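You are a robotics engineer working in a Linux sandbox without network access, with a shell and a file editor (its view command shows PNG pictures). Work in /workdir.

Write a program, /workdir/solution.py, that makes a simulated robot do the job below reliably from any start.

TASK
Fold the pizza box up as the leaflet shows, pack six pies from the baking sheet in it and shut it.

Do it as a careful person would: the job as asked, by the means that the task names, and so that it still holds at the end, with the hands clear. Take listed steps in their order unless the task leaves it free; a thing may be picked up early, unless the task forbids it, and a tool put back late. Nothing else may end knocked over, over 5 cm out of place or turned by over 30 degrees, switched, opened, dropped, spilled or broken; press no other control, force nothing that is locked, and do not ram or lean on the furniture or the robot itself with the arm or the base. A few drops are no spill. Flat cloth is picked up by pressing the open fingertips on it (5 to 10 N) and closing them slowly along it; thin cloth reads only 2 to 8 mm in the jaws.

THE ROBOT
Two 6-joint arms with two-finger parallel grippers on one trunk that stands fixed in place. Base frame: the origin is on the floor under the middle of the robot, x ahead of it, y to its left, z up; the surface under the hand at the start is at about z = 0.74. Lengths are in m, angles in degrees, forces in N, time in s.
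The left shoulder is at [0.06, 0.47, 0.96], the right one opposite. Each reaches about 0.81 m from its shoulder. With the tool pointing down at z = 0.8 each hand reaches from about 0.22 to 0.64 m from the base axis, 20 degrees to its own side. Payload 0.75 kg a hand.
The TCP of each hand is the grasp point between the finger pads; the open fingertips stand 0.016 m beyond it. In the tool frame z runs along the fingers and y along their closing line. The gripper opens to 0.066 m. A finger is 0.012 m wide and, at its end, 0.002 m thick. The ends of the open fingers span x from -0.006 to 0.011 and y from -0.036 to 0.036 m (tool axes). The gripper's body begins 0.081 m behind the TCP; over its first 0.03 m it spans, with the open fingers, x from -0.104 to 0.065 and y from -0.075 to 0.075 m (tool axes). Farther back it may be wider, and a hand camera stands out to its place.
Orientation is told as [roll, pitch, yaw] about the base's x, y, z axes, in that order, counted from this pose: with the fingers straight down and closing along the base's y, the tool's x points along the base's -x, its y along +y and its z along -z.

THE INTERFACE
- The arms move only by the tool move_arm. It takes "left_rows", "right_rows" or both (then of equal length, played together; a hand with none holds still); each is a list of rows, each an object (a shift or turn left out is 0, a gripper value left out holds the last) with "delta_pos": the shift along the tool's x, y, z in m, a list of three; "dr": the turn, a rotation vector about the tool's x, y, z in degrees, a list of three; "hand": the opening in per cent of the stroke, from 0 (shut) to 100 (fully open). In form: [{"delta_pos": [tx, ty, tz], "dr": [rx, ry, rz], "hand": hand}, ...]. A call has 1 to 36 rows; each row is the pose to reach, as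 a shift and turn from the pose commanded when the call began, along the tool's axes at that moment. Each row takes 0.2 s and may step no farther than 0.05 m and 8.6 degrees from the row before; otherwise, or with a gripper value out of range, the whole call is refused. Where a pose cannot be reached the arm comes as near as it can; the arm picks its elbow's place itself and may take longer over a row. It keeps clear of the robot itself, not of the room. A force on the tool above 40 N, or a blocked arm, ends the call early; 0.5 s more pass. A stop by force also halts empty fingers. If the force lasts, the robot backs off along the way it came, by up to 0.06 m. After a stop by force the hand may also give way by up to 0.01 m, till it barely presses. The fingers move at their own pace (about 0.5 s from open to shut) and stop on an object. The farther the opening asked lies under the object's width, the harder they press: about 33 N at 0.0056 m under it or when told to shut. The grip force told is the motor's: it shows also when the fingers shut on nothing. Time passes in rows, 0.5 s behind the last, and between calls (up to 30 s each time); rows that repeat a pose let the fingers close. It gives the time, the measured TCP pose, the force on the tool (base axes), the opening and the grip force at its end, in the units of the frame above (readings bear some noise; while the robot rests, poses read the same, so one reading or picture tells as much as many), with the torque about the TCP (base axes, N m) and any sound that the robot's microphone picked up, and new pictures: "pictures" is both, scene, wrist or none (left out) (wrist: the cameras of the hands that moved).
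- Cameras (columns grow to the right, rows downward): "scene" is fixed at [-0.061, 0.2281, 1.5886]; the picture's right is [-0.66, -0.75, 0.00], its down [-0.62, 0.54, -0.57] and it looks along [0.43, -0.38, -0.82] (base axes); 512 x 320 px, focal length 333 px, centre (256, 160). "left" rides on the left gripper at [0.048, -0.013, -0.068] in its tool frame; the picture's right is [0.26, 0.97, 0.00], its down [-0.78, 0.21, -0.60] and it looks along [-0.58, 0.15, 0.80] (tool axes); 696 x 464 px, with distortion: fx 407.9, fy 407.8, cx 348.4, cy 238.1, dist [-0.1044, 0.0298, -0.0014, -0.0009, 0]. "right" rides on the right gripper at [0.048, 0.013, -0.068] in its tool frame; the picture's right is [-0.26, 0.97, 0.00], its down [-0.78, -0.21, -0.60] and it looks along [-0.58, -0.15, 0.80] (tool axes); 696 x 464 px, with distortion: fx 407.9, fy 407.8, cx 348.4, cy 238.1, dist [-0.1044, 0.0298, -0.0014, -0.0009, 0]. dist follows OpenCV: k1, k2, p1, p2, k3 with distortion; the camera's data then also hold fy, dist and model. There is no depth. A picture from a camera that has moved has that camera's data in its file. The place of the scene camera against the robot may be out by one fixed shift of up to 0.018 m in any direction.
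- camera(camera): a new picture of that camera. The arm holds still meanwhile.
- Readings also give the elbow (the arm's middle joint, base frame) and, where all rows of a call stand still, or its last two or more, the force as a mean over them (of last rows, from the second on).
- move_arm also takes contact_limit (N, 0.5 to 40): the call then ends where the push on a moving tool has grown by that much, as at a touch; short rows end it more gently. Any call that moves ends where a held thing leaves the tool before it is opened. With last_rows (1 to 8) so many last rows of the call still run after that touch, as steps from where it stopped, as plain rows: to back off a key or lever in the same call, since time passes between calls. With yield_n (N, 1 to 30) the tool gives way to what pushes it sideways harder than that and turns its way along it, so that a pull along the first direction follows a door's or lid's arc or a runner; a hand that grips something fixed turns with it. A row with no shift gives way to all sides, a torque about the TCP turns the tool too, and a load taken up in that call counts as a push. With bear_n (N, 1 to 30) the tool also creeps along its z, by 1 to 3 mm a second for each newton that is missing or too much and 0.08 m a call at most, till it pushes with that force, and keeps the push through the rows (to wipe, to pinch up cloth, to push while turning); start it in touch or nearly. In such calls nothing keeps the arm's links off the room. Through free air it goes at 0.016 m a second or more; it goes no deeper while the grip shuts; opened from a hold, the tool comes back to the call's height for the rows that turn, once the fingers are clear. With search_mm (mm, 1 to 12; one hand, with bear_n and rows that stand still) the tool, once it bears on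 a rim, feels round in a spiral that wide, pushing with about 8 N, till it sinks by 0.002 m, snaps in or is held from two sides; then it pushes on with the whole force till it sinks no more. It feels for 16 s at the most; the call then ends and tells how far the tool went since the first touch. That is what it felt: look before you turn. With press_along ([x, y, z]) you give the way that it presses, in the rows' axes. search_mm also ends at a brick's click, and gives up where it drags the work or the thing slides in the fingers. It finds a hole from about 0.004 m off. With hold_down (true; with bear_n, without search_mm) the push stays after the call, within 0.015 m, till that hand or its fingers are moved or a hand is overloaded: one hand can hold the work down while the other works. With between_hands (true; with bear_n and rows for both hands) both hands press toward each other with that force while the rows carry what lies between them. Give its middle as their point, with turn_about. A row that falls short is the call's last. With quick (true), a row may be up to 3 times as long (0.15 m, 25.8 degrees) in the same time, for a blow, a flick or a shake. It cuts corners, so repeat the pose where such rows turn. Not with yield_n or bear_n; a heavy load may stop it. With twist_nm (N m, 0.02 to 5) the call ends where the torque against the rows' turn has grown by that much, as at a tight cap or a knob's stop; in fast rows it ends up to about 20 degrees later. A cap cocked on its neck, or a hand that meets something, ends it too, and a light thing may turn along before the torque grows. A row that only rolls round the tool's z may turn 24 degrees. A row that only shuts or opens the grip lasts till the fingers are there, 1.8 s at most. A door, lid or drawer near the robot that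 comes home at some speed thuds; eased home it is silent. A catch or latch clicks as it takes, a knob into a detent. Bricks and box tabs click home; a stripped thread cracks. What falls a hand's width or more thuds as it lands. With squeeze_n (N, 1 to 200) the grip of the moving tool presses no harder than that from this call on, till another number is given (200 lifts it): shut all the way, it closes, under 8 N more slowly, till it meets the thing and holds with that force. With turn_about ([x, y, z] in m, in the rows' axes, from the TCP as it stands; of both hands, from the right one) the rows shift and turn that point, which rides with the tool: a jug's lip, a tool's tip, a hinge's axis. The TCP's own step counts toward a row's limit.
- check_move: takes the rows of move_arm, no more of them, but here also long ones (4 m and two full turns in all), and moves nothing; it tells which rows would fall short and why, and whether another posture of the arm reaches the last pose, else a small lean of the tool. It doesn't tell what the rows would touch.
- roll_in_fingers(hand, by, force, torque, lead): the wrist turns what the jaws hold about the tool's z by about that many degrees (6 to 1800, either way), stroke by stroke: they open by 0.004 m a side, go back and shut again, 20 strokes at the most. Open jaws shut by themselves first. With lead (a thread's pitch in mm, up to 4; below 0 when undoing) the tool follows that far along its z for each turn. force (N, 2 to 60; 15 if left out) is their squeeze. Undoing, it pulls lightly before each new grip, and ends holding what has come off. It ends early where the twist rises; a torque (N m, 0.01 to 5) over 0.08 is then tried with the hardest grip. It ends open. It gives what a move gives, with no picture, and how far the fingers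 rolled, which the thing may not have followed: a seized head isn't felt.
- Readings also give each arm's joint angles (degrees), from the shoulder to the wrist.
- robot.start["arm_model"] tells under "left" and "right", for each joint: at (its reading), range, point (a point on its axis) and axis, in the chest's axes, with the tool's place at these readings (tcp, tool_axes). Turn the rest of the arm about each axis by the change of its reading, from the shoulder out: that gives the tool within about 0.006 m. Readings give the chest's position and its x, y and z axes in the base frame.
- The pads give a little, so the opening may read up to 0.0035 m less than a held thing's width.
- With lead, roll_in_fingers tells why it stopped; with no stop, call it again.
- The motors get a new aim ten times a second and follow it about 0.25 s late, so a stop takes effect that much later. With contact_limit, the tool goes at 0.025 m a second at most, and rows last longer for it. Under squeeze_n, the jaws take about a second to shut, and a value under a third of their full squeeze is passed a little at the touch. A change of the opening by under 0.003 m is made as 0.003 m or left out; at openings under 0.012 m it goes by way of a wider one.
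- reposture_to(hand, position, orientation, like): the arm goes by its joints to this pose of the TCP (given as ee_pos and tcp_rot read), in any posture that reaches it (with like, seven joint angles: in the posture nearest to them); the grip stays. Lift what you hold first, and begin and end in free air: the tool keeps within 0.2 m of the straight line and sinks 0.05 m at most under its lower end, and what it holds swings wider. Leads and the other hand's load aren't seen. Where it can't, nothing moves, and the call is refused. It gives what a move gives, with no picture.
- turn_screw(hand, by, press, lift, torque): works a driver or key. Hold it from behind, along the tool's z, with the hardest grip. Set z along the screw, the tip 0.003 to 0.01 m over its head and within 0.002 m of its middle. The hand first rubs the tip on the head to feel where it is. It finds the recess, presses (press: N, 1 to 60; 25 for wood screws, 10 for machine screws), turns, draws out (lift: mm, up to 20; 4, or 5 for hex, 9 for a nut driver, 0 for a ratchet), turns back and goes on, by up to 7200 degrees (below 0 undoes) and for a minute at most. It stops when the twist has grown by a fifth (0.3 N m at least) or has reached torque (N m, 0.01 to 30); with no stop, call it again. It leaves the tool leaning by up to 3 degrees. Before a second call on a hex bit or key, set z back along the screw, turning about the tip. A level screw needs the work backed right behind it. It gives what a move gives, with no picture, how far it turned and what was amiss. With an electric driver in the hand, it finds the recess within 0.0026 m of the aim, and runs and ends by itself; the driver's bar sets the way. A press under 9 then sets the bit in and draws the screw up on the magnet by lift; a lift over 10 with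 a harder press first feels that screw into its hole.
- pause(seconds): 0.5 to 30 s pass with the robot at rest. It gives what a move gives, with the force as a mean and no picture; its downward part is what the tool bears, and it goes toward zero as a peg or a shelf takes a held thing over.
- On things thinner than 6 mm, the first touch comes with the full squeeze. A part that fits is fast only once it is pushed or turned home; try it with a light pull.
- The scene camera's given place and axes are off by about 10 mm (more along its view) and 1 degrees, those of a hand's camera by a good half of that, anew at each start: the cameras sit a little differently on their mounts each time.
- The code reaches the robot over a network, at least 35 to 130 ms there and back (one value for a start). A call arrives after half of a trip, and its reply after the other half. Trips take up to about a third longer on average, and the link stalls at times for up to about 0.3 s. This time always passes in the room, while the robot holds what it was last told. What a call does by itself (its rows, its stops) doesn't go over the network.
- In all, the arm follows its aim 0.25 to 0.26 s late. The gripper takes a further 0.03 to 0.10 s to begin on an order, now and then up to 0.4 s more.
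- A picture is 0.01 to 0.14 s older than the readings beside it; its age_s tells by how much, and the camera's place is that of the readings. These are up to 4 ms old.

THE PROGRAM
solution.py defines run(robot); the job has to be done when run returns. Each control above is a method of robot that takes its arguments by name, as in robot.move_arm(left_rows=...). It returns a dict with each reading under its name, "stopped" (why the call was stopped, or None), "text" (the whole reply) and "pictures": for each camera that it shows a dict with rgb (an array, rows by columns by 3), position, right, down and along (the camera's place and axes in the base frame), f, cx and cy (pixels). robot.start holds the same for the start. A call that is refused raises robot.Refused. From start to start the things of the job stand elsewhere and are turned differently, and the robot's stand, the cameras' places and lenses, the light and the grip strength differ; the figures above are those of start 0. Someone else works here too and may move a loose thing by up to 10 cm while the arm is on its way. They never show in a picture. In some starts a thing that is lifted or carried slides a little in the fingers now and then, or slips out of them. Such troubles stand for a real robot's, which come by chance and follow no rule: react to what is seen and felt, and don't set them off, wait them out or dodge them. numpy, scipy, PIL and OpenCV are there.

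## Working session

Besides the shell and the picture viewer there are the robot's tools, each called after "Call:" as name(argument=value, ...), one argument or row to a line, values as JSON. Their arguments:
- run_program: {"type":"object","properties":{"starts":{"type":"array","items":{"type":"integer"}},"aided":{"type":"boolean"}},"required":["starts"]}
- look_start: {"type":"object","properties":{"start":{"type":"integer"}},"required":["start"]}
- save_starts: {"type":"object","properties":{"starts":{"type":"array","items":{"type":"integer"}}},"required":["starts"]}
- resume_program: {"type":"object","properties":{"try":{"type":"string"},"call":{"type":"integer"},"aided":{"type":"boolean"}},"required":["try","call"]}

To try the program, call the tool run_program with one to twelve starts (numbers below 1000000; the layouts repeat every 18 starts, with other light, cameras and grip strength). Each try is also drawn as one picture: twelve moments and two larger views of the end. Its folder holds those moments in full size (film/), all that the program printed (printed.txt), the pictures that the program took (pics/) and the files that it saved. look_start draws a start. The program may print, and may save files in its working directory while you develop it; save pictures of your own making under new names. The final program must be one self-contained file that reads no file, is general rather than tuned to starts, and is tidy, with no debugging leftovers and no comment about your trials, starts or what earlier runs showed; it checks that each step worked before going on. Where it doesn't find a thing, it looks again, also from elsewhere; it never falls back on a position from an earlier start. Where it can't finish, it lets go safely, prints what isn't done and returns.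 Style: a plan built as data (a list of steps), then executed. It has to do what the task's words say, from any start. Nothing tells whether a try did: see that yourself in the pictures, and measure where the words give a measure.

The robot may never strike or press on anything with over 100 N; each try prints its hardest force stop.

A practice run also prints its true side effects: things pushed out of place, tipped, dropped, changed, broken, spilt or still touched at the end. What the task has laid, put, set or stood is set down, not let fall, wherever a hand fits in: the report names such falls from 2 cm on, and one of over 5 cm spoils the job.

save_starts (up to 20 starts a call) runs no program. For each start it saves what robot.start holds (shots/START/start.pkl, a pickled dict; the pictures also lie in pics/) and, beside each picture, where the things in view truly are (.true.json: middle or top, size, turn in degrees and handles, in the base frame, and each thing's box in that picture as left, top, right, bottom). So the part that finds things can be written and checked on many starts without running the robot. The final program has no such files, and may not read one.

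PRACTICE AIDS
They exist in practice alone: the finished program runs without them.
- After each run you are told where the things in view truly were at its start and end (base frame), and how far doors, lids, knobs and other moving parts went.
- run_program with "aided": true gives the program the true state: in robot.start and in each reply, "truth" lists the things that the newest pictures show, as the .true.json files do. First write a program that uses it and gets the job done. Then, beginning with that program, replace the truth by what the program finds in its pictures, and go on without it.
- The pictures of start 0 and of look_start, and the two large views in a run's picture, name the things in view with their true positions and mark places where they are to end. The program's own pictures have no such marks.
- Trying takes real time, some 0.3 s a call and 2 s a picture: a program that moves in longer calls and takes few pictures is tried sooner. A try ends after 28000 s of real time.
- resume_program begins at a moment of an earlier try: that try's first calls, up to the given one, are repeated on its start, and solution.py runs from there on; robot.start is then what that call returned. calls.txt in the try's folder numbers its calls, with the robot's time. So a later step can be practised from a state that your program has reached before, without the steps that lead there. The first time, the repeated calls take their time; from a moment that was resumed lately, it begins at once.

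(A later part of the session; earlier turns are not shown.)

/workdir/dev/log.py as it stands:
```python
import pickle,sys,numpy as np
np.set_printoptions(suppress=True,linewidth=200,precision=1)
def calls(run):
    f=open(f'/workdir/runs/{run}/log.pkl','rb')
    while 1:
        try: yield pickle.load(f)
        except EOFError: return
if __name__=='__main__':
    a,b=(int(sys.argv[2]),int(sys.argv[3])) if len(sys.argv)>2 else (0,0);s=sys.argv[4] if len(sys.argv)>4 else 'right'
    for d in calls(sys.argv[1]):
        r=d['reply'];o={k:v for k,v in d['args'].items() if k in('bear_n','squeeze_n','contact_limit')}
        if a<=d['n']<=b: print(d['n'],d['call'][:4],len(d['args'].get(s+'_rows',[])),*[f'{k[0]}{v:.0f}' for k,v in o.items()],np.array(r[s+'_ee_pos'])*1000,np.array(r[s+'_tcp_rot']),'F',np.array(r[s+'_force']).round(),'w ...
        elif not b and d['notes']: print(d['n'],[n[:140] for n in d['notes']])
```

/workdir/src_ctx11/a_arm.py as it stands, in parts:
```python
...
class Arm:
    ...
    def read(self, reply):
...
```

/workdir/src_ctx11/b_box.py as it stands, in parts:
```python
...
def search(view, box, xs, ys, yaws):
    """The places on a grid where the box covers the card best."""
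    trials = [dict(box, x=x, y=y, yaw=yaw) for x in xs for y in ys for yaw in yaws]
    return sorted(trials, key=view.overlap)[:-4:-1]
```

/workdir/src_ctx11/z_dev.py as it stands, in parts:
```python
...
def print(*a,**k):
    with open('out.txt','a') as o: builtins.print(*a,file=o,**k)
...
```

Call:
run_program(
  starts=[1,3,4,6,9,11,13,14,17],
  aided=true,
)

```text
start 1: the program ran to its end; ended at 633 s after 304 calls; force stops 2, the hardest at 53 N; side effects: none; picture: runs/076_start1/film.png
truly, at the start (base frame, m): pizza box middle [0.398, -0.317, 0.741], turned 166.0 degrees; pie middle [0.398, 0.188, 0.755], turned 155.0 degrees; pizza box inside top [0.398, -0.318, 0.743], turned 166.0 degrees; pie middle [0.252, 0.074, 0.755], turned -20.0 degrees; pie middle [0.287, 0.149, 0.755], turned -57.0 degrees; pie middle [0.323, 0.224, 0.755], turned -94.0 degrees; pie middle [0.362, 0.113, 0.755], turned -168.0 degrees; pie middle [0.327, 0.039, 0.755], turned -131.0 degrees; baking sheet middle [0.325, 0.131, 0.744], turned 155.0 degrees; pizza box right front ear middle [0.306, -0.158, 0.741], turned to -0.0 degrees (shut 90.0, open 0.0); pizza box inner wall middle [0.443, -0.132, 0.741], turned to 0.0 degrees (shut 90.0, open 0.0); pizza box wall top middle [0.436, -0.16, 0.741], turned to -0.0 degrees (shut 90.0, open 0.0); pizza box right side middle [0.274, -0.286, 0.741], turned to 0.0 degrees (shut 90.0, open 0.0); pizza box front wall middle [0.429, -0.188, 0.741], turned to -0.0 degrees (shut 90.0, open 0.0); pizza box left front ear middle [0.553, -0.218, 0.741], turned to -0.0 degrees (shut 90.0, open 0.0)
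truly, at the end (base frame, m): pizza box middle [0.43, -0.315, 0.742], turned 167.0 degrees; pie middle [0.398, 0.188, 0.755], turned 155.0 degrees; pizza box inside top [0.43, -0.317, 0.743], turned 167.0 degrees; pie middle [0.252, 0.074, 0.755], turned -20.0 degrees; pie middle [0.287, 0.149, 0.755], turned -57.0 degrees; pie middle [0.323, 0.224, 0.755], turned -94.0 degrees; pie middle [0.362, 0.113, 0.755], turned -168.0 degrees; pie middle [0.327, 0.039, 0.755], turned -131.0 degrees; pizza box left back ear middle [0.488, -0.451, 0.774], turned to 57.3 degrees (shut 90.0, open 0.0); pizza box left side middle [0.538, -0.34, 0.766], turned to 70.2 degrees (shut 90.0, open 0.0); pizza box back wall middle [0.4, -0.444, 0.742], turned to -0.0 degrees (shut 90.0, open 0.0); pizza box left front ear middle [0.539, -0.224, 0.775], turned to 69.1 degrees (shut 90.0, open 0.0); box leaflet middle [0.725, -0.309, 0.873], turned -104.0 degrees; pizza box right back ear middle [0.322, -0.406, 0.774], turned to 69.2 degrees (shut 90.0, open 0.0); pizza box left lid wing middle [0.484, -0.598, 0.742], turned to 1.3 degrees (shut 90.0, open 0.0); pizza box right side middle [0.324, -0.29, 0.766], turned to 71.6 degrees (shut 90.0, open 0.0)
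truly, parts that move: pizza box right front ear turns from 90 (shut) to 0 (open) degrees: -0 at the start, -27.8 to 129 on the way, 76.4 at the end; pizza box inner wall turns from 90 (shut) to 0 (open) degrees: 0 at the start, 0 to 0 on the way, 0 at the end; pizza box wall top turns from 90 (shut) to 0 (open) degrees: -0 at the start, -0 to -0 on the way, -0 at the end; pizza box right side turns from 90 (shut) to 0 (open) degrees: 0 at the start, 0 to 147.9 on the way, 71.6 at the end; pizza box front wall turns from 90 (shut) to 0 (open) degrees: -0 at the start, -0.1 to 0.2 on the way, 0.2 at the end; pizza box left front ear turns from 90 (shut) to 0 (open) degrees: -0 at the start, -26 to 118 on the way, 69.1 at the end; pizza box right back ear turns from 90 (shut) to 0 (open) degrees: 0 at the start, -27.8 to 118.5 on the way, 69.2 at the end; pizza box back wall turns from 90 (shut) to 0 (open) degrees: -0 at the start, -2.6 to 0.5 on the way, -0 at the end
TROUBLE a pose is out of reach 304

start 3: the program ran to its end; ended at 1898 s after 978 calls; force stops 23, the hardest at 49 N; side effects: none; picture: runs/076_start3/film.png
truly, at the start (base frame, m): pizza box middle [0.329, -0.242, 0.741], turned -172.0 degrees; pie middle [0.443, 0.124, 0.755], turned 124.0 degrees; pizza box inside top [0.329, -0.244, 0.743], turned -172.0 degrees; pie middle [0.374, 0.078, 0.755], turned 161.0 degrees; pie middle [0.328, 0.148, 0.755], turned -88.0 degrees; pie middle [0.259, 0.102, 0.755], turned -51.0 degrees; pie middle [0.305, 0.032, 0.755], turned -162.0 degrees; pie middle [0.397, 0.194, 0.755], turned -125.0 degrees; pizza box left side middle [0.455, -0.224, 0.741], turned to 0.0 degrees (shut 90.0, open 0.0); pizza box left back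 ear middle [0.474, -0.354, 0.741], turned to 0.0 degrees (shut 90.0, open 0.0); pizza box left front ear middle [0.436, -0.093, 0.741], turned to -0.0 degrees (shut 90.0, open 0.0); pizza box back wall middle [0.348, -0.373, 0.741], turned to -0.0 degrees (shut 90.0, open 0.0); pizza box front wall middle [0.31, -0.112, 0.741], turned to -0.0 degrees (shut 90.0, open 0.0); box leaflet middle [0.63, -0.429, 0.873], turned -87.0 degrees; pizza box wall top middle [0.306, -0.083, 0.741], turned to -0.0 degrees (shut 90.0, open 0.0); baking sheet middle [0.351, 0.113, 0.744], turned 124.0 degrees
truly, at the end (base frame, m): pizza box middle [0.397, -0.254, 0.742], turned -179.0 degrees; pie middle [0.443, 0.124, 0.755], turned 124.0 degrees; pizza box inside top [0.397, -0.256, 0.743], turned -179.0 degrees; pie middle [0.374, 0.078, 0.755], turned 161.0 degrees; pie middle [0.328, 0.148, 0.755], turned -88.0 degrees; pie middle [0.259, 0.102, 0.755], turned -51.0 degrees; pie middle [0.305, 0.032, 0.755], turned -162.0 degrees; pie middle [0.397, 0.194, 0.755], turned -125.0 degrees; pizza box right lid wing middle [0.287, -0.52, 0.746], turned to 13.9 degrees (shut 90.0, open 0.0); pizza box lid middle [0.403, -0.513, 0.741], turned to 0.0 degrees (shut 90.0, open 0.0); pizza box right back ear middle [0.324, -0.37, 0.768], turned to 67.1 degrees (shut 90.0, open 0.0); pizza box lid flap middle [0.406, -0.636, 0.742], turned to 0.5 degrees (shut 90.0, open 0.0); pizza box back wall middle [0.4, -0.386, 0.742], turned to -0.0 degrees (shut 90.0, open 0.0); pizza box left lid wing middle [0.497, -0.514, 0.761], turned to 100.0 degrees (shut 90.0, open 0.0); pizza box left back ear middle [0.477, -0.37, 0.768], turned to 59.4 degrees (shut 90.0, open 0.0); pizza box right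 side middle [0.295, -0.257, 0.767], turned to 88.8 degrees (shut 90.0, open 0.0)
truly, parts that move: pizza box left side turns from 90 (shut) to 0 (open) degrees: 0 at the start, 0 to 144.3 on the way, 88.7 at the end; pizza box left back ear turns from 90 (shut) to 0 (open) degrees: 0 at the start, -19 to 107.7 on the way, 59.4 at the end; pizza box left front ear turns from 90 (shut) to 0 (open) degrees: -0 at the start, -18.6 to 132 on the way, 89.7 at the end; pizza box back wall turns from 90 (shut) to 0 (open) degrees: -0 at the start, -0.2 to 2.1 on the way, -0 at the end; pizza box front wall turns from 90 (shut) to 0 (open) degrees: -0 at the start, -0.1 to 99 on the way, 89.5 at the end; pizza box wall top turns from 90 (shut) to 0 (open) degrees: -0 at the start, -0 to 128.4 on the way, 80.7 at the end; pizza box right side turns from 90 (shut) to 0 (open) degrees: 0 at the start, 0 to 143.2 on the way, 88.8 at the end; pizza box right back ear turns from 90 (shut) to 0 (open) degrees: 0 at the start, -19.6 to 115.7 on the way, 67.1 at the end
TROUBLE the near wing does not stay up 978

start 4: the program ran to its end; ended at 2459 s after 1248 calls; force stops 5, the hardest at 46 N; side effects: none; picture: runs/076_start4/film.png
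truly, at the start (base frame, m): pizza box middle [0.301, -0.274, 0.741], turned 161.0 degrees; pie middle [0.414, 0.08, 0.755], turned 41.0 degrees; pizza box inside top [0.3, -0.275, 0.743], turned 161.0 degrees; pie middle [0.432, 0.196, 0.755], turned -107.0 degrees; pie middle [0.481, 0.129, 0.755], turned -70.0 degrees; pie middle [0.384, 0.263, 0.755], turned -144.0 degrees; pie middle [0.365, 0.147, 0.755], turned 4.0 degrees; pie middle [0.317, 0.215, 0.755], turned -33.0 degrees; baking sheet middle [0.399, 0.172, 0.744], turned -144.0 degrees; pizza box right front ear middle [0.225, -0.107, 0.741], turned to -0.0 degrees (shut 90.0, open 0.0); pizza box inner wall middle [0.364, -0.095, 0.741], turned to 0.0 degrees (shut 90.0, open 0.0); pizza box wall top middle [0.354, -0.122, 0.741], turned to -0.0 degrees (shut 90.0, open 0.0); pizza box front wall middle [0.345, -0.149, 0.741], turned to -0.0 degrees (shut 90.0, open 0.0); pizza box right side middle [0.181, -0.231, 0.741], turned to 0.0 degrees (shut 90.0, open 0.0); pizza box left front ear middle [0.464, -0.191, 0.741], turned to -0.0 degrees (shut 90.0, open 0.0); pizza box left side middle [0.42, -0.316, 0.741], turned to 0.0 degrees (shut 90.0, open 0.0)
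truly, at the end (base frame, m): pie middle [0.403, -0.211, 0.754], turned 132.0 degrees; baking sheet middle [0.399, 0.172, 0.744], turned -144.0 degrees; pizza box back wall middle [0.401, -0.338, 0.767], turned to 90.4 degrees (shut 90.0, open 0.0); pizza box lid middle [0.398, -0.237, 0.789], turned to 91.7 degrees (shut 90.0, open 0.0); pizza box right lid wing middle [0.301, -0.236, 0.768], turned to 87.9 degrees (shut 90.0, open 0.0); pizza box right side middle [0.297, -0.234, 0.767], turned to 89.4 degrees (shut 90.0, open 0.0)
truly, parts that move: pizza box right front ear turns from 90 (shut) to 0 (open) degrees: -0 at the start, -58.1 to 139.1 on the way, 89.6 at the end; pizza box inner wall turns from 90 (shut) to 0 (open) degrees: 0 at the start, -1 to 110.1 on the way, 98.1 at the end; pizza box wall top turns from 90 (shut) to 0 (open) degrees: -0 at the start, -0 to 121.9 on the way, 81 at the end; pizza box front wall turns from 90 (shut) to 0 (open) degrees: -0 at the start, -0.1 to 102.1 on the way, 89.5 at the end; pizza box right side turns from 90 (shut) to 0 (open) degrees: 0 at the start, 0 to 154.6 on the way, 89.4 at the end; pizza box left front ear turns from 90 (shut) to 0 (open) degrees: -0 at the start, -28 to 139.1 on the way, 89.6 at the end; pizza box left side turns from 90 (shut) to 0 (open) degrees: 0 at the start, 0 to 146.9 on the way, 90.6 at the end; pizza box back wall turns from 90 (shut) to 0 (open) degrees: -0 at the start, -0.5 to 90.5 on the way, 90.4 at the end

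start 6: the program ran to its end; ended at 1223 s after 603 calls; force stops 0; side effects: pie box front is still touched; picture: runs/076_start6/film.png
truly, at the start (base frame, m): pizza box middle [0.412, -0.313, 0.741], turned 157.0 degrees; pie middle [0.439, 0.202, 0.755], turned -59.0 degrees; pizza box inside top [0.412, -0.315, 0.743], turned 157.0 degrees; pie middle [0.474, 0.09, 0.755], turned -133.0 degrees; pie middle [0.512, 0.163, 0.755], turned -170.0 degrees; pie middle [0.477, 0.275, 0.755], turned -96.0 degrees; pie middle [0.4, 0.128, 0.755], turned -22.0 degrees; pie middle [0.551, 0.237, 0.755], turned 153.0 degrees; pizza box right front ear middle [0.346, -0.142, 0.741], turned to -0.0 degrees (shut 90.0, open 0.0); pizza box front wall middle [0.463, -0.191, 0.741], turned to -0.0 degrees (shut 90.0, open 0.0); pizza box wall top middle [0.475, -0.165, 0.741], turned to -0.0 degrees (shut 90.0, open 0.0); pizza box inner wall middle [0.486, -0.139, 0.741], turned to 0.0 degrees (shut 90.0, open 0.0); pizza box right side middle [0.295, -0.264, 0.741], turned to 0.0 degrees (shut 90.0, open 0.0); baking sheet middle [0.475, 0.182, 0.744], turned 153.0 degrees; pizza box left front ear middle [0.581, -0.24, 0.741], turned to -0.0 degrees (shut 90.0, open 0.0); pizza box left side middle [0.53, -0.363, 0.741], turned to 0.0 degrees (shut 90.0, open 0.0)
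truly, at the end (base frame, m): pizza box middle [0.41, -0.361, 0.742], turned -175.0 degrees; pizza box inside top [0.41, -0.363, 0.743], turned -175.0 degrees; pie middle [0.474, 0.09, 0.755], turned -133.0 degrees; pie middle [0.512, 0.163, 0.755], turned -170.0 degrees; pie middle [0.477, 0.275, 0.755], turned -96.0 degrees; pie middle [0.4, 0.128, 0.755], turned -22.0 degrees; pie middle [0.551, 0.237, 0.755], turned 153.0 degrees; pizza box front wall middle [0.399, -0.242, 0.763], turned to 58.4 degrees (shut 90.0, open 0.0); pizza box inner wall middle [0.4, -0.253, 0.798], turned to 72.1 degrees (shut 90.0, open 0.0); pizza box wall top middle [0.397, -0.228, 0.789], turned to 34.2 degrees (shut 90.0, open 0.0); pizza box left front ear middle [0.474, -0.249, 0.769], turned to 85.6 degrees (shut 90.0, open 0.0); pizza box right front ear middle [0.327, -0.263, 0.768], turned to 86.4 degrees (shut 90.0, open 0.0); pizza box left side middle [0.513, -0.351, 0.767], turned to 86.4 degrees (shut 90.0, open 0.0); pizza box right side middle [0.308, -0.371, 0.767], turned to 87.8 degrees (shut 90.0, open 0.0); pizza box left back ear middle [0.497, -0.466, 0.769], turned to 69.9 degrees (shut 90.0, open 0.0); pizza box right back ear middle [0.345, -0.482, 0.768], turned to 67.2 degrees (shut 90.0, open 0.0)
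truly, parts that move: pizza box right front ear turns from 90 (shut) to 0 (open) degrees: -0 at the start, -27.9 to 131.9 on the way, 86.4 at the end; pizza box front wall turns from 90 (shut) to 0 (open) degrees: -0 at the start, -0.2 to 99.1 on the way, 58.4 at the end; pizza box wall top turns from 90 (shut) to 0 (open) degrees: -0 at the start, -0 to 64.8 on the way, 34.2 at the end; pizza box inner wall turns from 90 (shut) to 0 (open) degrees: 0 at the start, -0.2 to 120.6 on the way, 72.1 at the end; pizza box right side turns from 90 (shut) to 0 (open) degrees: 0 at the start, 0 to 146.7 on the way, 87.8 at the end; pizza box left front ear turns from 90 (shut) to 0 (open) degrees: -0 at the start, -25.2 to 131.5 on the way, 85.6 at the end; pizza box left side turns from 90 (shut) to 0 (open) degrees: 0 at the start, 0 to 145.2 on the way, 86.4 at the end; pizza box right back ear turns from 90 (shut) to 0 (open) degrees: 0 at the start, -27.9 to 116.5 on the way, 67.2 at the end
TROUBLE the tabs of the front wall have not clicked home 603

start 9: the program crashed; ended at 1409 s after 684 calls; force stops 11, the hardest at 48 N; side effects: none; picture: runs/076_start9/film.png
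truly, at the start (base frame, m): pizza box middle [0.303, -0.294, 0.741], turned -169.0 degrees; pie middle [0.3, 0.109, 0.755], turned -171.0 degrees; pizza box inside top [0.303, -0.295, 0.743], turned -169.0 degrees; pie middle [0.265, 0.184, 0.755], turned -60.0 degrees; pie middle [0.34, 0.22, 0.755], turned -97.0 degrees; pie middle [0.375, 0.145, 0.755], turned 152.0 degrees; pie middle [0.415, 0.255, 0.755], turned -134.0 degrees; pie middle [0.451, 0.18, 0.755], turned 115.0 degrees; pizza box wall top middle [0.273, -0.135, 0.741], turned to -0.0 degrees (shut 90.0, open 0.0); pizza box front wall middle [0.278, -0.164, 0.741], turned to -0.0 degrees (shut 90.0, open 0.0); pizza box inner wall middle [0.267, -0.107, 0.741], turned to 0.0 degrees (shut 90.0, open 0.0); pizza box left front ear middle [0.403, -0.14, 0.741], turned to -0.0 degrees (shut 90.0, open 0.0); baking sheet middle [0.358, 0.182, 0.744], turned 115.0 degrees; pizza box left side middle [0.428, -0.27, 0.741], turned to 0.0 degrees (shut 90.0, open 0.0); pizza box right side middle [0.178, -0.317, 0.741], turned to 0.0 degrees (shut 90.0, open 0.0); pizza box back wall middle [0.327, -0.423, 0.741], turned to -0.0 degrees (shut 90.0, open 0.0)
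truly, at the end (base frame, m): pizza box middle [0.348, -0.26, 0.742], turned 174.0 degrees; pie middle [0.3, 0.109, 0.755], turned -171.0 degrees; pizza box inside top [0.348, -0.262, 0.743], turned 174.0 degrees; pie middle [0.265, 0.184, 0.755], turned -60.0 degrees; pie middle [0.34, 0.22, 0.755], turned -97.0 degrees; pie middle [0.375, 0.145, 0.755], turned 152.0 degrees; pie middle [0.415, 0.255, 0.755], turned -134.0 degrees; pie middle [0.451, 0.18, 0.755], turned 115.0 degrees; pizza box left lid wing middle [0.417, -0.531, 0.762], turned to 97.2 degrees (shut 90.0, open 0.0); pizza box lid middle [0.323, -0.518, 0.741], turned to 0.0 degrees (shut 90.0, open 0.0); pizza box left back ear middle [0.411, -0.38, 0.766], turned to 69.5 degrees (shut 90.0, open 0.0); pizza box lid flap middle [0.311, -0.64, 0.742], turned to 0.4 degrees (shut 90.0, open 0.0); pizza box back wall middle [0.335, -0.392, 0.742], turned to -0.0 degrees (shut 90.0, open 0.0); pizza box right back ear middle [0.262, -0.366, 0.767], turned to 68.6 degrees (shut 90.0, open 0.0); pizza box right lid wing middle [0.206, -0.51, 0.742], turned to 0.3 degrees (shut 90.0, open 0.0); pizza box left side middle [0.448, -0.27, 0.767], turned to 91.4 degrees (shut 90.0, open 0.0)
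truly, parts that move: pizza box wall top turns from 90 (shut) to 0 (open) degrees: -0 at the start, -0 to 126.1 on the way, 80.7 at the end; pizza box front wall turns from 90 (shut) to 0 (open) degrees: -0 at the start, -0.1 to 99.2 on the way, 89.5 at the end; pizza box inner wall turns from 90 (shut) to 0 (open) degrees: 0 at the start, -1.3 to 109.7 on the way, 98.4 at the end; pizza box left front ear turns from 90 (shut) to 0 (open) degrees: -0 at the start, -31.8 to 130.5 on the way, 89.6 at the end; pizza box left side turns from 90 (shut) to 0 (open) degrees: 0 at the start, 0 to 147.6 on the way, 91.4 at the end; pizza box right side turns from 90 (shut) to 0 (open) degrees: 0 at the start, 0 to 150.2 on the way, 90.1 at the end; pizza box back wall turns from 90 (shut) to 0 (open) degrees: -0 at the start, -0.2 to 0.1 on the way, -0 at the end; pizza box left back ear turns from 90 (shut) to 0 (open) degrees: 0 at the start, -31.7 to 121.3 on the way, 69.5 at the end
Traceback (most recent call last):
  File "solution.py", line 1398, in run
    play(robot,PLAN)
    ~~~~^^^^^^^^^^^^
  File "solution.py", line 1374, in play
    try: f(*args)
         ~^^^^^^^
  File "solution.py", line 918, in raise_flap
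    self.inspect(name)
    ~~~~~~~~~~~~^^^^^^
  File "solution.py", line 830, in inspect
    self.look(lambda: self.over(name, 125)[0], {name: spread})
    ~~~~~~~~~^^^^^^^^^^^^^^^^^^^^^^^^^^^^^^^^^^^^^^^^^^^^^^^^^
  File "solution.py", line 771, in look
    self.right.swing(place())
    ~~~~~~~~~~~~~~~~^^^^^^^^^
  File "solution.py", line 252, in swing
    self.read(self.robot.reposture_to(hand=self.side, position=(T[:3, 3] / 1000).tolist(),
              ~~~~~~~~~~~~~~~~~~~~~~~^^^^^^^^^^^^^^^^^^^^^^^^^^^^^^^^^^^^^^^^^^^^^^^^^^^^^
  File "solution.py", line 1356, in f
    s.n+=1;r=getattr(s.robot,k)(**a)
             ~~~~~~~~~~~~~~~~~~^^^^^
Refused: it found no way there; nothing moved

start 11: the program ran to its end; ended at 1553 s after 849 calls; force stops 3, the hardest at 47 N; side effects: none; picture: runs/076_start11/film.png
truly, at the start (base frame, m): pizza box middle [0.385, -0.356, 0.741], turned 153.0 degrees; pie middle [0.459, 0.07, 0.755], turned -113.0 degrees; pizza box inside top [0.384, -0.357, 0.743], turned 153.0 degrees; pie middle [0.542, 0.083, 0.755], turned -150.0 degrees; pie middle [0.377, 0.057, 0.755], turned -76.0 degrees; pie middle [0.39, -0.025, 0.755], turned 173.0 degrees; pie middle [0.472, -0.012, 0.755], turned 136.0 degrees; pie middle [0.554, 0.001, 0.755], turned 99.0 degrees; pizza box front wall middle [0.444, -0.238, 0.741], turned to -0.0 degrees (shut 90.0, open 0.0); pizza box wall top middle [0.458, -0.212, 0.741], turned to -0.0 degrees (shut 90.0, open 0.0); pizza box inner wall middle [0.47, -0.187, 0.741], turned to 0.0 degrees (shut 90.0, open 0.0); pizza box right front ear middle [0.331, -0.18, 0.741], turned to 0.0 degrees (shut 90.0, open 0.0); pizza box right side middle [0.271, -0.298, 0.741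], turned to 0.0 degrees (shut 90.0, open 0.0); pizza box left front ear middle [0.558, -0.295, 0.741], turned to -0.0 degrees (shut 90.0, open 0.0); baking sheet middle [0.466, 0.029, 0.744], turned 99.0 degrees; pizza box left side middle [0.498, -0.413, 0.741], turned to 0.0 degrees (shut 90.0, open 0.0)
truly, at the end (base frame, m): pizza box middle [0.367, -0.26, 0.742], turned 179.0 degrees; pie middle [0.459, 0.07, 0.755], turned -113.0 degrees; pizza box inside top [0.367, -0.262, 0.743], turned 179.0 degrees; pie middle [0.542, 0.083, 0.755], turned -150.0 degrees; pie middle [0.377, 0.057, 0.755], turned -76.0 degrees; pie middle [0.39, -0.025, 0.755], turned 173.0 degrees; pie middle [0.472, -0.012, 0.755], turned 136.0 degrees; pie middle [0.554, 0.001, 0.755], turned 99.0 degrees; pizza box right lid wing middle [0.244, -0.52, 0.742], turned to 0.1 degrees (shut 90.0, open 0.0); pizza box lid middle [0.361, -0.519, 0.741], turned to 0.0 degrees (shut 90.0, open 0.0); pizza box right back ear middle [0.289, -0.373, 0.768], turned to 66.7 degrees (shut 90.0, open 0.0); pizza box lid flap middle [0.358, -0.642, 0.742], turned to 0.1 degrees (shut 90.0, open 0.0); pizza box back wall middle [0.364, -0.392, 0.742], turned to -0.0 degrees (shut 90.0, open 0.0); pizza box left lid wing middle [0.456, -0.525, 0.762], turned to 96.0 degrees (shut 90.0, open 0.0); pizza box left back ear middle [0.439, -0.375, 0.767], turned to 70.2 degrees (shut 90.0, open 0.0); pizza box right side middle [0.265, -0.257, 0.767], turned to 88.8 degrees (shut 90.0, open 0.0)
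truly, parts that move: pizza box front wall turns from 90 (shut) to 0 (open) degrees: -0 at the start, -0.1 to 98.9 on the way, 89.5 at the end; pizza box wall top turns from 90 (shut) to 0 (open) degrees: -0 at the start, -0.1 to 120.1 on the way, 80.1 at the end; pizza box inner wall turns from 90 (shut) to 0 (open) degrees: 0 at the start, -1.1 to 109.3 on the way, 99 at the end; pizza box right front ear turns from 90 (shut) to 0 (open) degrees: 0 at the start, -25.1 to 133 on the way, 89.6 at the end; pizza box right side turns from 90 (shut) to 0 (open) degrees: 0 at the start, 0 to 147.1 on the way, 88.8 at the end; pizza box left front ear turns from 90 (shut) to 0 (open) degrees: -0 at the start, -14.6 to 128.7 on the way, 89.6 at the end; pizza box left side turns from 90 (shut) to 0 (open) degrees: 0 at the start, 0 to 141.6 on the way, 89.5 at the end; pizza box right back ear turns from 90 (shut) to 0 (open) degrees: 0 at the start, -43.4 to 114.6 on the way, 66.7 at the end
TROUBLE the near wing does not stay up 849

start 13: the program ran to its end; ended at 1781 s after 898 calls; force stops 9, the hardest at 51 N; side effects: none; picture: runs/076_start13/film.png
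truly, at the start (base frame, m): pizza box middle [0.348, -0.313, 0.741], turned -178.0 degrees; pie middle [0.236, 0.046, 0.755], turned -86.0 degrees; pizza box inside top [0.348, -0.314, 0.743], turned -178.0 degrees; pie middle [0.401, 0.057, 0.755], turned -12.0 degrees; pie middle [0.324, -0.031, 0.755], turned 62.0 degrees; pie middle [0.242, -0.037, 0.755], turned 25.0 degrees; pie middle [0.319, 0.051, 0.755], turned -49.0 degrees; pie middle [0.407, -0.026, 0.755], turned 99.0 degrees; baking sheet middle [0.322, 0.01, 0.744], turned -86.0 degrees; pizza box front wall middle [0.344, -0.18, 0.741], turned to -0.0 degrees (shut 90.0, open 0.0); pizza box inner wall middle [0.342, -0.123, 0.741], turned to 0.0 degrees (shut 90.0, open 0.0); pizza box wall top middle [0.343, -0.152, 0.741], turned to -0.0 degrees (shut 90.0, open 0.0); pizza box left front ear middle [0.471, -0.176, 0.741], turned to -0.0 degrees (shut 90.0, open 0.0); pizza box right front ear middle [0.217, -0.184, 0.741], turned to -0.0 degrees (shut 90.0, open 0.0); pizza box left side middle [0.475, -0.309, 0.741], turned to 0.0 degrees (shut 90.0, open 0.0); pizza box right side middle [0.221, -0.317, 0.741], turned to 0.0 degrees (shut 90.0, open 0.0)
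truly, at the end (base frame, m): pizza box middle [0.433, -0.26, 0.742], turned -179.0 degrees; pie middle [0.236, 0.046, 0.755], turned -86.0 degrees; pizza box inside top [0.433, -0.262, 0.743], turned -179.0 degrees; pie middle [0.401, 0.057, 0.755], turned -12.0 degrees; pie middle [0.324, -0.031, 0.755], turned 62.0 degrees; pie middle [0.242, -0.037, 0.755], turned 25.0 degrees; pie middle [0.319, 0.051, 0.755], turned -49.0 degrees; pie middle [0.407, -0.026, 0.755], turned 99.0 degrees; pizza box right side middle [0.333, -0.261, 0.767], turned to 91.3 degrees (shut 90.0, open 0.0); pizza box right front ear middle [0.361, -0.157, 0.766], turned to 89.6 degrees (shut 90.0, open 0.0); pizza box wall top middle [0.432, -0.156, 0.793], turned to 80.5 degrees (shut 90.0, open 0.0); pizza box inner wall middle [0.432, -0.16, 0.769], turned to 98.6 degrees (shut 90.0, open 0.0); pizza box front wall middle [0.432, -0.153, 0.767], turned to 89.5 degrees (shut 90.0, open 0.0); pizza box right back ear middle [0.36, -0.376, 0.766], turned to 65.6 degrees (shut 90.0, open 0.0); pizza box left front ear middle [0.505, -0.156, 0.768], turned to 89.6 degrees (shut 90.0, open 0.0); baking sheet middle [0.322, 0.01, 0.744], turned -86.0 degrees
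truly, parts that move: pizza box front wall turns from 90 (shut) to 0 (open) degrees: -0 at the start, -1.9 to 94 on the way, 89.5 at the end; pizza box inner wall turns from 90 (shut) to 0 (open) degrees: 0 at the start, -1.1 to 107.9 on the way, 98.6 at the end; pizza box wall top turns from 90 (shut) to 0 (open) degrees: -0 at the start, -0.1 to 128.2 on the way, 80.5 at the end; pizza box left front ear turns from 90 (shut) to 0 (open) degrees: -0 at the start, -20.8 to 118.5 on the way, 89.6 at the end; pizza box right front ear turns from 90 (shut) to 0 (open) degrees: -0 at the start, -58.3 to 131.6 on the way, 89.6 at the end; pizza box left side turns from 90 (shut) to 0 (open) degrees: 0 at the start, 0 to 143.7 on the way, 88.7 at the end; pizza box right side turns from 90 (shut) to 0 (open) degrees: 0 at the start, 0 to 154.6 on the way, 91.3 at the end; pizza box back wall turns from 90 (shut) to 0 (open) degrees: -0 at the start, -0.1 to 1.5 on the way, -0 at the end
TROUBLE the box is not found 898

start 14: the program ran to its end; ended at 2238 s after 1139 calls; force stops 6, the hardest at 48 N; side effects: none; picture: runs/076_start14/film.png
truly, at the start (base frame, m): pizza box middle [0.3, -0.251, 0.741], turned -161.0 degrees; pie middle [0.45, 0.109, 0.755], turned 154.0 degrees; pizza box inside top [0.3, -0.252, 0.743], turned -161.0 degrees; pie middle [0.338, 0.231, 0.755], turned -132.0 degrees; pie middle [0.389, 0.053, 0.755], turned 43.0 degrees; pie middle [0.333, 0.114, 0.755], turned 80.0 degrees; pie middle [0.394, 0.17, 0.755], turned -169.0 degrees; pie middle [0.276, 0.175, 0.755], turned 117.0 degrees; pizza box left front ear middle [0.376, -0.083, 0.741], turned to -0.0 degrees (shut 90.0, open 0.0); pizza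 box left side middle [0.42, -0.208, 0.741], turned to 0.0 degrees (shut 90.0, open 0.0); pizza box front wall middle [0.256, -0.126, 0.741], turned to -0.0 degrees (shut 90.0, open 0.0); pizza box wall top middle [0.246, -0.098, 0.741], turned to -0.0 degrees (shut 90.0, open 0.0); pizza box inner wall middle [0.237, -0.072, 0.741], turned to 0.0 degrees (shut 90.0, open 0.0); pizza box left back ear middle [0.463, -0.333, 0.741], turned to 0.0 degrees (shut 90.0, open 0.0); baking sheet middle [0.363, 0.142, 0.744], turned 43.0 degrees; box leaflet middle [0.651, -0.27, 0.873], turned -72.0 degrees
truly, at the end (base frame, m): pie middle [0.388, -0.216, 0.754], turned 151.0 degrees; baking sheet middle [0.363, 0.142, 0.744], turned 43.0 degrees; pizza box back wall middle [0.384, -0.341, 0.767], turned to 89.1 degrees (shut 90.0, open 0.0); pizza box lid middle [0.385, -0.24, 0.789], turned to 92.9 degrees (shut 90.0, open 0.0)
truly, parts that move: pizza box left front ear turns from 90 (shut) to 0 (open) degrees: -0 at the start, -27.1 to 122.7 on the way, 89.6 at the end; pizza box left side turns from 90 (shut) to 0 (open) degrees: 0 at the start, 0 to 145.9 on the way, 89.5 at the end; pizza box front wall turns from 90 (shut) to 0 (open) degrees: -0 at the start, -0.1 to 96.7 on the way, 89.5 at the end; pizza box wall top turns from 90 (shut) to 0 (open) degrees: -0 at the start, -0 to 123.3 on the way, 81 at the end; pizza box inner wall turns from 90 (shut) to 0 (open) degrees: 0 at the start, -1.1 to 108.6 on the way, 98.1 at the end; pizza box left back ear turns from 90 (shut) to 0 (open) degrees: 0 at the start, -27.1 to 153.3 on the way, 91.3 at the end; pizza box back wall turns from 90 (shut) to 0 (open) degrees: -0 at the start, -0.2 to 89.4 on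 the way, 89.1 at the end; pizza box right back ear turns from 90 (shut) to 0 (open) degrees: 0 at the start, -48.6 to 143 on the way, 89.5 at the end

start 17: the program ran to its end; ended at 1274 s after 638 calls; force stops 9, the hardest at 53 N; side effects: pie box inner is still touched; picture: runs/076_start17/film.png
truly, at the start (base frame, m): pizza box middle [0.429, -0.147, 0.741], turned 172.0 degrees; pie middle [0.436, 0.154, 0.755], turned 152.0 degrees; pizza box inside top [0.428, -0.149, 0.743], turned 172.0 degrees; pie middle [0.533, 0.219, 0.755], turned -134.0 degrees; pie middle [0.598, 0.121, 0.755], turned 78.0 degrees; pie middle [0.452, 0.236, 0.755], turned -97.0 degrees; pie middle [0.517, 0.138, 0.755], turned 115.0 degrees; pie middle [0.615, 0.203, 0.755], turned -171.0 degrees; pizza box right side middle [0.303, -0.129, 0.741], turned to 0.0 degrees (shut 90.0, open 0.0); pizza box right front ear middle [0.322, 0.003, 0.741], turned to -0.0 degrees (shut 90.0, open 0.0); pizza box front wall middle [0.448, -0.016, 0.741], turned to -0.0 degrees (shut 90.0, open 0.0); pizza box wall top middle [0.452, 0.013, 0.741], turned to -0.0 degrees (shut 90.0, open 0.0); pizza box inner wall middle [0.456, 0.041, 0.741], turned to 0.0 degrees (shut 90.0, open 0.0); pizza box right back ear middle [0.284, -0.259, 0.741], turned to 0.0 degrees (shut 90.0, open 0.0); baking sheet middle [0.525, 0.179, 0.744], turned 78.0 degrees; pizza box back wall middle [0.41, -0.278, 0.741], turned to -0.0 degrees (shut 90.0, open 0.0)
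truly, at the end (base frame, m): pizza box middle [0.422, -0.503, 0.742], turned -174.0 degrees; pie middle [0.436, 0.154, 0.755], turned 152.0 degrees; pizza box inside top [0.422, -0.504, 0.743], turned -174.0 degrees; pie middle [0.533, 0.219, 0.755], turned -134.0 degrees; pie middle [0.598, 0.121, 0.755], turned 78.0 degrees; pie middle [0.517, 0.138, 0.755], turned 115.0 degrees; pie middle [0.615, 0.203, 0.755], turned -171.0 degrees; pizza box wall top middle [0.405, -0.349, 0.762], turned to 77.1 degrees (shut 90.0, open 0.0); pizza box inner wall middle [0.406, -0.36, 0.788], turned to 17.7 degrees (shut 90.0, open 0.0); pizza box front wall middle [0.408, -0.372, 0.75], turned to 19.5 degrees (shut 90.0, open 0.0); pizza box left front ear middle [0.487, -0.379, 0.77], turned to 64.6 degrees (shut 90.0, open 0.0); pizza box right front ear middle [0.335, -0.4, 0.769], turned to 75.2 degrees (shut 90.0, open 0.0); pizza box left side middle [0.526, -0.491, 0.767], turned to 82.9 degrees (shut 90.0, open 0.0); pizza box right side middle [0.319, -0.514, 0.767], turned to 85.0 degrees (shut 90.0, open 0.0); pizza box left back ear middle [0.511, -0.606, 0.77], turned to 70.8 degrees (shut 90.0, open 0.0); pizza box right back ear middle [0.357, -0.623, 0.769], turned to 69.9 degrees (shut 90.0, open 0.0)
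truly, parts that move: pizza box right side turns from 90 (shut) to 0 (open) degrees: 0 at the start, 0 to 142.4 on the way, 85 at the end; pizza box right front ear turns from 90 (shut) to 0 (open) degrees: -0 at the start, -14.3 to 127.8 on the way, 75.2 at the end; pizza box front wall turns from 90 (shut) to 0 (open) degrees: -0 at the start, -0.1 to 88.2 on the way, 19.5 at the end; pizza box wall top turns from 90 (shut) to 0 (open) degrees: -0 at the start, -0 to 126.2 on the way, 77.1 at the end; pizza box inner wall turns from 90 (shut) to 0 (open) degrees: 0 at the start, -1.1 to 30.6 on the way, 17.7 at the end; pizza box right back ear turns from 90 (shut) to 0 (open) degrees: 0 at the start, -14.3 to 120.5 on the way, 69.9 at the end; pizza box back wall turns from 90 (shut) to 0 (open) degrees: -0 at the start, -0.2 to 0.4 on the way, -0 at the end; pizza box left side turns from 90 (shut) to 0 (open) degrees: 0 at the start, 0 to 145.1 on the way, 82.9 at the end
TROUBLE the tabs of the front wall have not clicked home 638
```

View /workdir/runs/076_start4/film.png

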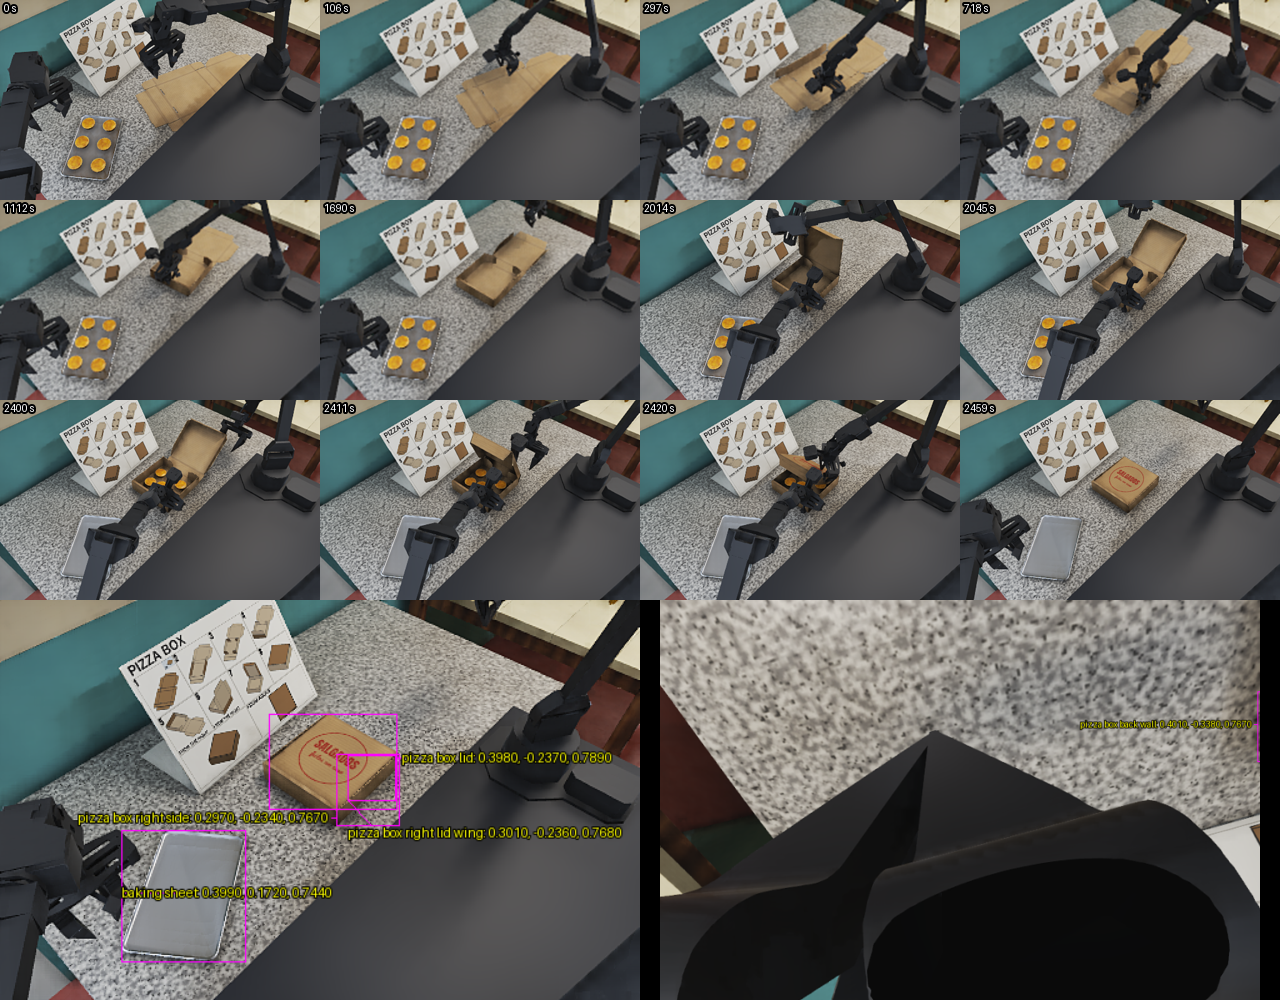

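```bash
cd /workdir; cat > dev/pries.py <<'E'
# summary of the pries and overbends of a run: pries.py NNN [names]
import re,sys,glob
for f in sorted(glob.glob(f'/workdir/runs/{sys.argv[1]}_start*/out.txt')):
    out=[]
    for blk in open(f).read().split('== ')[1:]:
        if blk.startswith('raise_flap'):
            name=re.match(r'raise_flap (.*?) \d',blk)[1];r=[]
            if sys.argv[2:] and name not in sys.argv[2:]: continue
            for l in blk.split('\n'):
                a=re.search(r' a(-?[\d.]+)',l)
                if l.startswith('   roll') and a: r.append(f"{float(a[1]):.0f}"+(f"(l{re.search(r' l(-?\d+)',l)[1]})" if float(a[1])<20 else ''))
                if 'force on the tool' in l and '#' in l: r.append('!')
                if l.startswith('   back') and a: r.append('B%.0f'%float(a[1]))
                m=re.search(re.escape(name)+r'=(-?\d+)/(-?[\d.]+)',l)
                if l.startswith(' look') and m and abs(float(m[1])-float(m[2]))>6: r.append(f'[saw {m[1]}/{float(m[2]):.0f}]')
            out.append(name+': '+' '.join(r))
    print(f.split('/')[3][4:],' | '.join(out))
E
python3 dev/pries.py 076; tail -5 runs/076_start1/out.txt
```

```text
start1 far side: 18(l38) ! 67 ! B75 B87 [saw 96/87] | near side: 59 103 B88
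start11 far side: 17(l40) 72 ! B78 B84 [saw 103/84] | near side: 12(l33) 64 81 ! B80 B85 | top: 45 76 B81 | front: 52 99 | far wing: 3(l14) 19(l46) 73 ! B80 [saw 90/80] B96 | near wing: 0(l1) 0(l1) 0(l-2) 0(l1) 0(l-2) 0(l1) 0(l1) 0(l1) 0(l1) 0(l1) 0(l1) 0(l-2) 0(l1) 0(l1) 0(l1) 0(l1)
start13 far side: 12(l35) ! 21 76 ! ! B80 ! ! B85 [saw 98/85] | near side: 8(l21) 9(l17) ! 10(l25) 56 100 B85 [saw 79/85] B92 [saw 105/92] [saw 105/92] | top: 0(l21) 39 64 96 B79 | front: 52 94 | far wing: 15(l33) ! ! 63 82 [saw 56/47] B82 [saw 93/82] | near wing: 0(l11) ! 0(l3) 10(l20) 11(l11) 54 98 | flap: [saw 20/0]
start14 far side: 13(l33) 65 ! 105 ! B86 [saw 98/86] | near side: 26 93 B85 B90 | top: 45 74 97 B82 | front: 50 97 | far wing: ! 18(l39) ! 62 83 ! ! B93 B100 | near wing: 19(l39) 74 103 | flap: 63 [saw 41/35] 104 B99
start17 far side: 51 82 B83 B86 [saw 94/86] | near side: 51 79 B80 B82 [saw 76/82] B85 [saw 93/85] [saw 76/85] B85 [saw 95/85] | top: 44 72 B83 | front: 49 88
start3 far side: 0(l11) 12(l33) 65 ! 101 B86 [saw 93/86] | near side: 23 ! 24 78 B71 [saw 82/71] B84 [saw 92/84] | top: 44 74 B82 | front: 50 ! 99 | far wing: 4(l14) 50 ! ! 60 ! 70 110 ! B101 | near wing: 0(l-3) ! 0(l-3) 4(l20) ! 4(l-3) ! 4(l-3) ! 3(l-3) ! 4(l-3) ! 4(l-3) 14(l26) ! 14(l-3) ! 14(l-3) ! 15(l-3) ! 14(l-3) ! 14(l-3) ! 14(l-3) ! 14(l-3)
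start4 far side: 12(l34) 64 [saw 42/35] B76 B87 [saw 98/87] | near side: 14(l40) ! 17(l21) 69 102 B81 B92 | top: 41 62 99 B82 | front: 52 102 | far wing: 16(l33) ! 69 ! B88 [saw 81/88] B99 | near wing: ! 0(l-3) 0(l11) [saw -6/0] ! 0(l-3) 0(l11) 5(l20) 8(l20) 57 101 | flap: 50 [saw 36/26] 78 [saw 51/45] [saw 51/45] B89 [saw 79/89] B103
start6 far side: 6(l21) 57 101 B81 B86 [saw 98/86] | near side: 13(l28) 64 104 B80 [saw 90/80] B88 | top: 28 [saw 19/11] 26 [saw 45/17] B28 [saw 75/28] | front: 51 99
start9 far side: 10(l23) ! ! 16(l32) [saw 9/15] 66 ! 103 ! B88 | near side: 25 78 ! B80 B89 | top: 43 71 96 B80 | front: 49 ! 40 99 | far wing: 16(l30) ! ! 62 84 ! [saw 57/48] ! ! B86 [saw 94/86] B98 | near wing: 
 look39 sh0.71 ov0.98 at 437,-309,-13 err[ 6.7  5.8 -1.   0.5] near front ear=72/76.4
== move_box 410 -320 3 @ 302 18:40
 look40 sh0.72 ov0.86 at 435,-308,-13 err[ 5.3  6.7 -1.   0.5] far side=67/70.2
TROUBLE a pose is out of reach
== end @ 304
```

```bash
cd /workdir && grep -A9 "== raise_flap near wing" runs/076_start11/out.txt | cut -c1-150; grep -A6 "== raise_flap near wing" runs/076_start3/out.txt | cut -c1-150; grep -A9 "== raise_flap flap" runs/076_start13/out.txt | cut -c1-110; cd dev; python3 st.py 076_start17 roll_over lock_front | tail -30; grep "raise_flap top" ../runs/076_start6/out.txt
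```

```text
== raise_flap near wing 51 @ 614 18:56
 look55 sh0.70 ov0.94 at 367,-260,-1 err[ 0.1 -0.   0.  -0.2] near wing=-2/0.1
   # 617 right hand out of reach, approached as far as the arm can: row 4 (row 
   # 618 right hand out of reach, approached as far as the arm can: row 1 (row 
   # 619 right hand out of reach, approached as far as the arm can: row 1 (row 
   # 620 right hand out of reach, approached as far as the arm can: row 1 (row 
   # 621 right hand out of reach, approached as far as the arm can: row 1 (row 
   # 622 right hand out of reach, approached as far as the arm can: row 1 (row 
   # 623 right hand out of reach, approached as far as the arm can: row 2 (row 
   close in 4,57.1 out 43,55.8 l-2 F-0,-0,2 w39 g0 d-0,0,0 a0.1 
== raise_flap near wing 51 @ 730 19:00
 look65 sh0.72 ov0.94 at 383,-259,-3 err[-0.2 -3.6 -1.5  0.5] near wing=-3/0.3
   # 738 right hand out of reach, approached as far as the arm can: row 2 (row 
   # 740 right hand out of reach, approached as far as the arm can: row 2 (row 
   close in -13,2.2 out 40,0.2 l-2 F-3,0,16 w53 g6 d0,4,-0 a0.6 
   # 743 right hand out of reach, approached as far as the arm can: row 1 (row 
   roll in -16,3.0 out 46,-0.2 l-3 F3,1,5 w63 g0 d0,4,1 a0.1  the force on the tool passed 
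== raise_flap flap 97 173 @ 880 19:08
 look75 sh0.36 ov0.90 at 389,-263,0 err[-44.   -2.8   0.1  -0.8] flap=20/0.2
 look77 sh0.93 ov0.90 at 432,-264,0 err[-1.2 -3.7 -1.1 -0.6] flap=0/None
 look78 sh0.48 ov0.87 at 392,-268,0 err[-40.7  -7.6   0.1  -0.8] flap=0/0.2
 look80 sh0.92 ov0.90 at 432,-264,1 err[-1.1 -3.9 -0.8 -0.5] flap=1/None
 look81 sh0.41 ov0.84 at 411,-267,0 err[-21.8  -7.2   0.1  -0.9] flap=0/0.2
 look83 sh0.92 ov0.90 at 432,-264,0 err[-1.1 -4.  -1.1 -0.6] flap=1/None
TROUBLE the box is not found
== end @ 898
533 in-41,104 out-40,101 z0 g0 y-391 W50/75/6 E84,83 S86,85
534 in-39,22 out-39,19 z2 g0 y-391 W50/75/6 E84,83 S86,85
535 in-40,21 out-40,21 z-4 g25 y-389 W49/75/6 E89,83 S92,85
536 in-40,22 out-40,20 z-3 g0 y-389 W49/75/6 E83,82 S86,85
537 in-40,87 out-40,86 z-4 g0 y-389 W49/75/6 E83,82 S86,85
538 in-42,105 out-42,103 z-0 g0 y-389 W49/75/6 E83,82 S86,85
539 in-40,20 out-40,23 z3 g0 y-389 W49/75/6 E83,82 S86,85
540 in-39,20 out-39,20 z9 g25 y-389 W48/75/6 E83,89 S86,92
541 in-41,19 out-40,21 z2 g0 y-389 W48/75/6 E83,83 S86,85
542 in-39,85 out-39,83 z-4 g0 y-389 W48/75/6 E83,83 S86,85
543 in37,119 out61,119 z-0 g0 y-389 W48/75/6 E83,83 S86,85
544 in16,120 out82,119 z1 g0 y-389 W48/75/6 E83,83 S86,85
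545 in-112,339 out-106,341 z-3 g0 y-389 W48/75/6 E83,83 S86,85
546 in-112,339 out-106,341 z-3 g0 y-389 W48/75/6 E83,83 S86,85
547 in60,305 out125,304 z-4 g0 y-389 W48/75/6 E83,83 S86,85
548 in60,305 out126,305 z0 g0 y-389 W48/75/6 E83,83 S86,85
549 in-6,123 out60,123 z3 g0 y-389 W48/75/6 E83,83 S86,85
550 in-6,122 out60,122 z2 g0 y-389 W48/75/6 E83,83 S86,85
551 in40,113 out99,113 z-0 g0 y-389 W48/75/6 E83,83 S86,85
552 in32,62 out91,62 z2 g0 y-389 W48/75/6 E83,83 S86,85
553 in33,65 out92,65 z-3 g0 y-389 W48/75/6 E83,83 S86,85
554 in-1,64 out59,64 z-2 g0 y-409 W59/88/6 E84,84 S84,84
555 in-15,56 out45,56 z10 g0 y-410 W71/94/8 E96,99 S88,87
556 in-16,53 out44,53 z26 g0 y-410 W72/93/15 E96,99 S90,90
557 in-16,53 out41,53 z6 g1 y-410 W72/93/14 E95,99 S90,90 (right hand): the force on the to
558 in-17,53 out35,53 z7 g1 y-409 W72/91/17 E91,96 S90,90 (right hand): the force on the to
559 in-16,53 out25,53 z6 g0 y-406 W72/90/18 E89,93 S90,90 (right hand): the force on the to
560 in-17,52 out21,53 z7 g0 y-405 W72/85/26 E89,93 S90,90 (right hand): the force on the to
561 in-17,51 out20,53 z8 g0 y-405 W73/82/31 E89,93 S90,91  (right hand): the force on the t
562 in-18,52 out13,53 z5 g0 y-402 W73/83/29 E89,91 S90,91 (right hand): the force on the to
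== raise_flap top 65 120 @ 373 18:44
```

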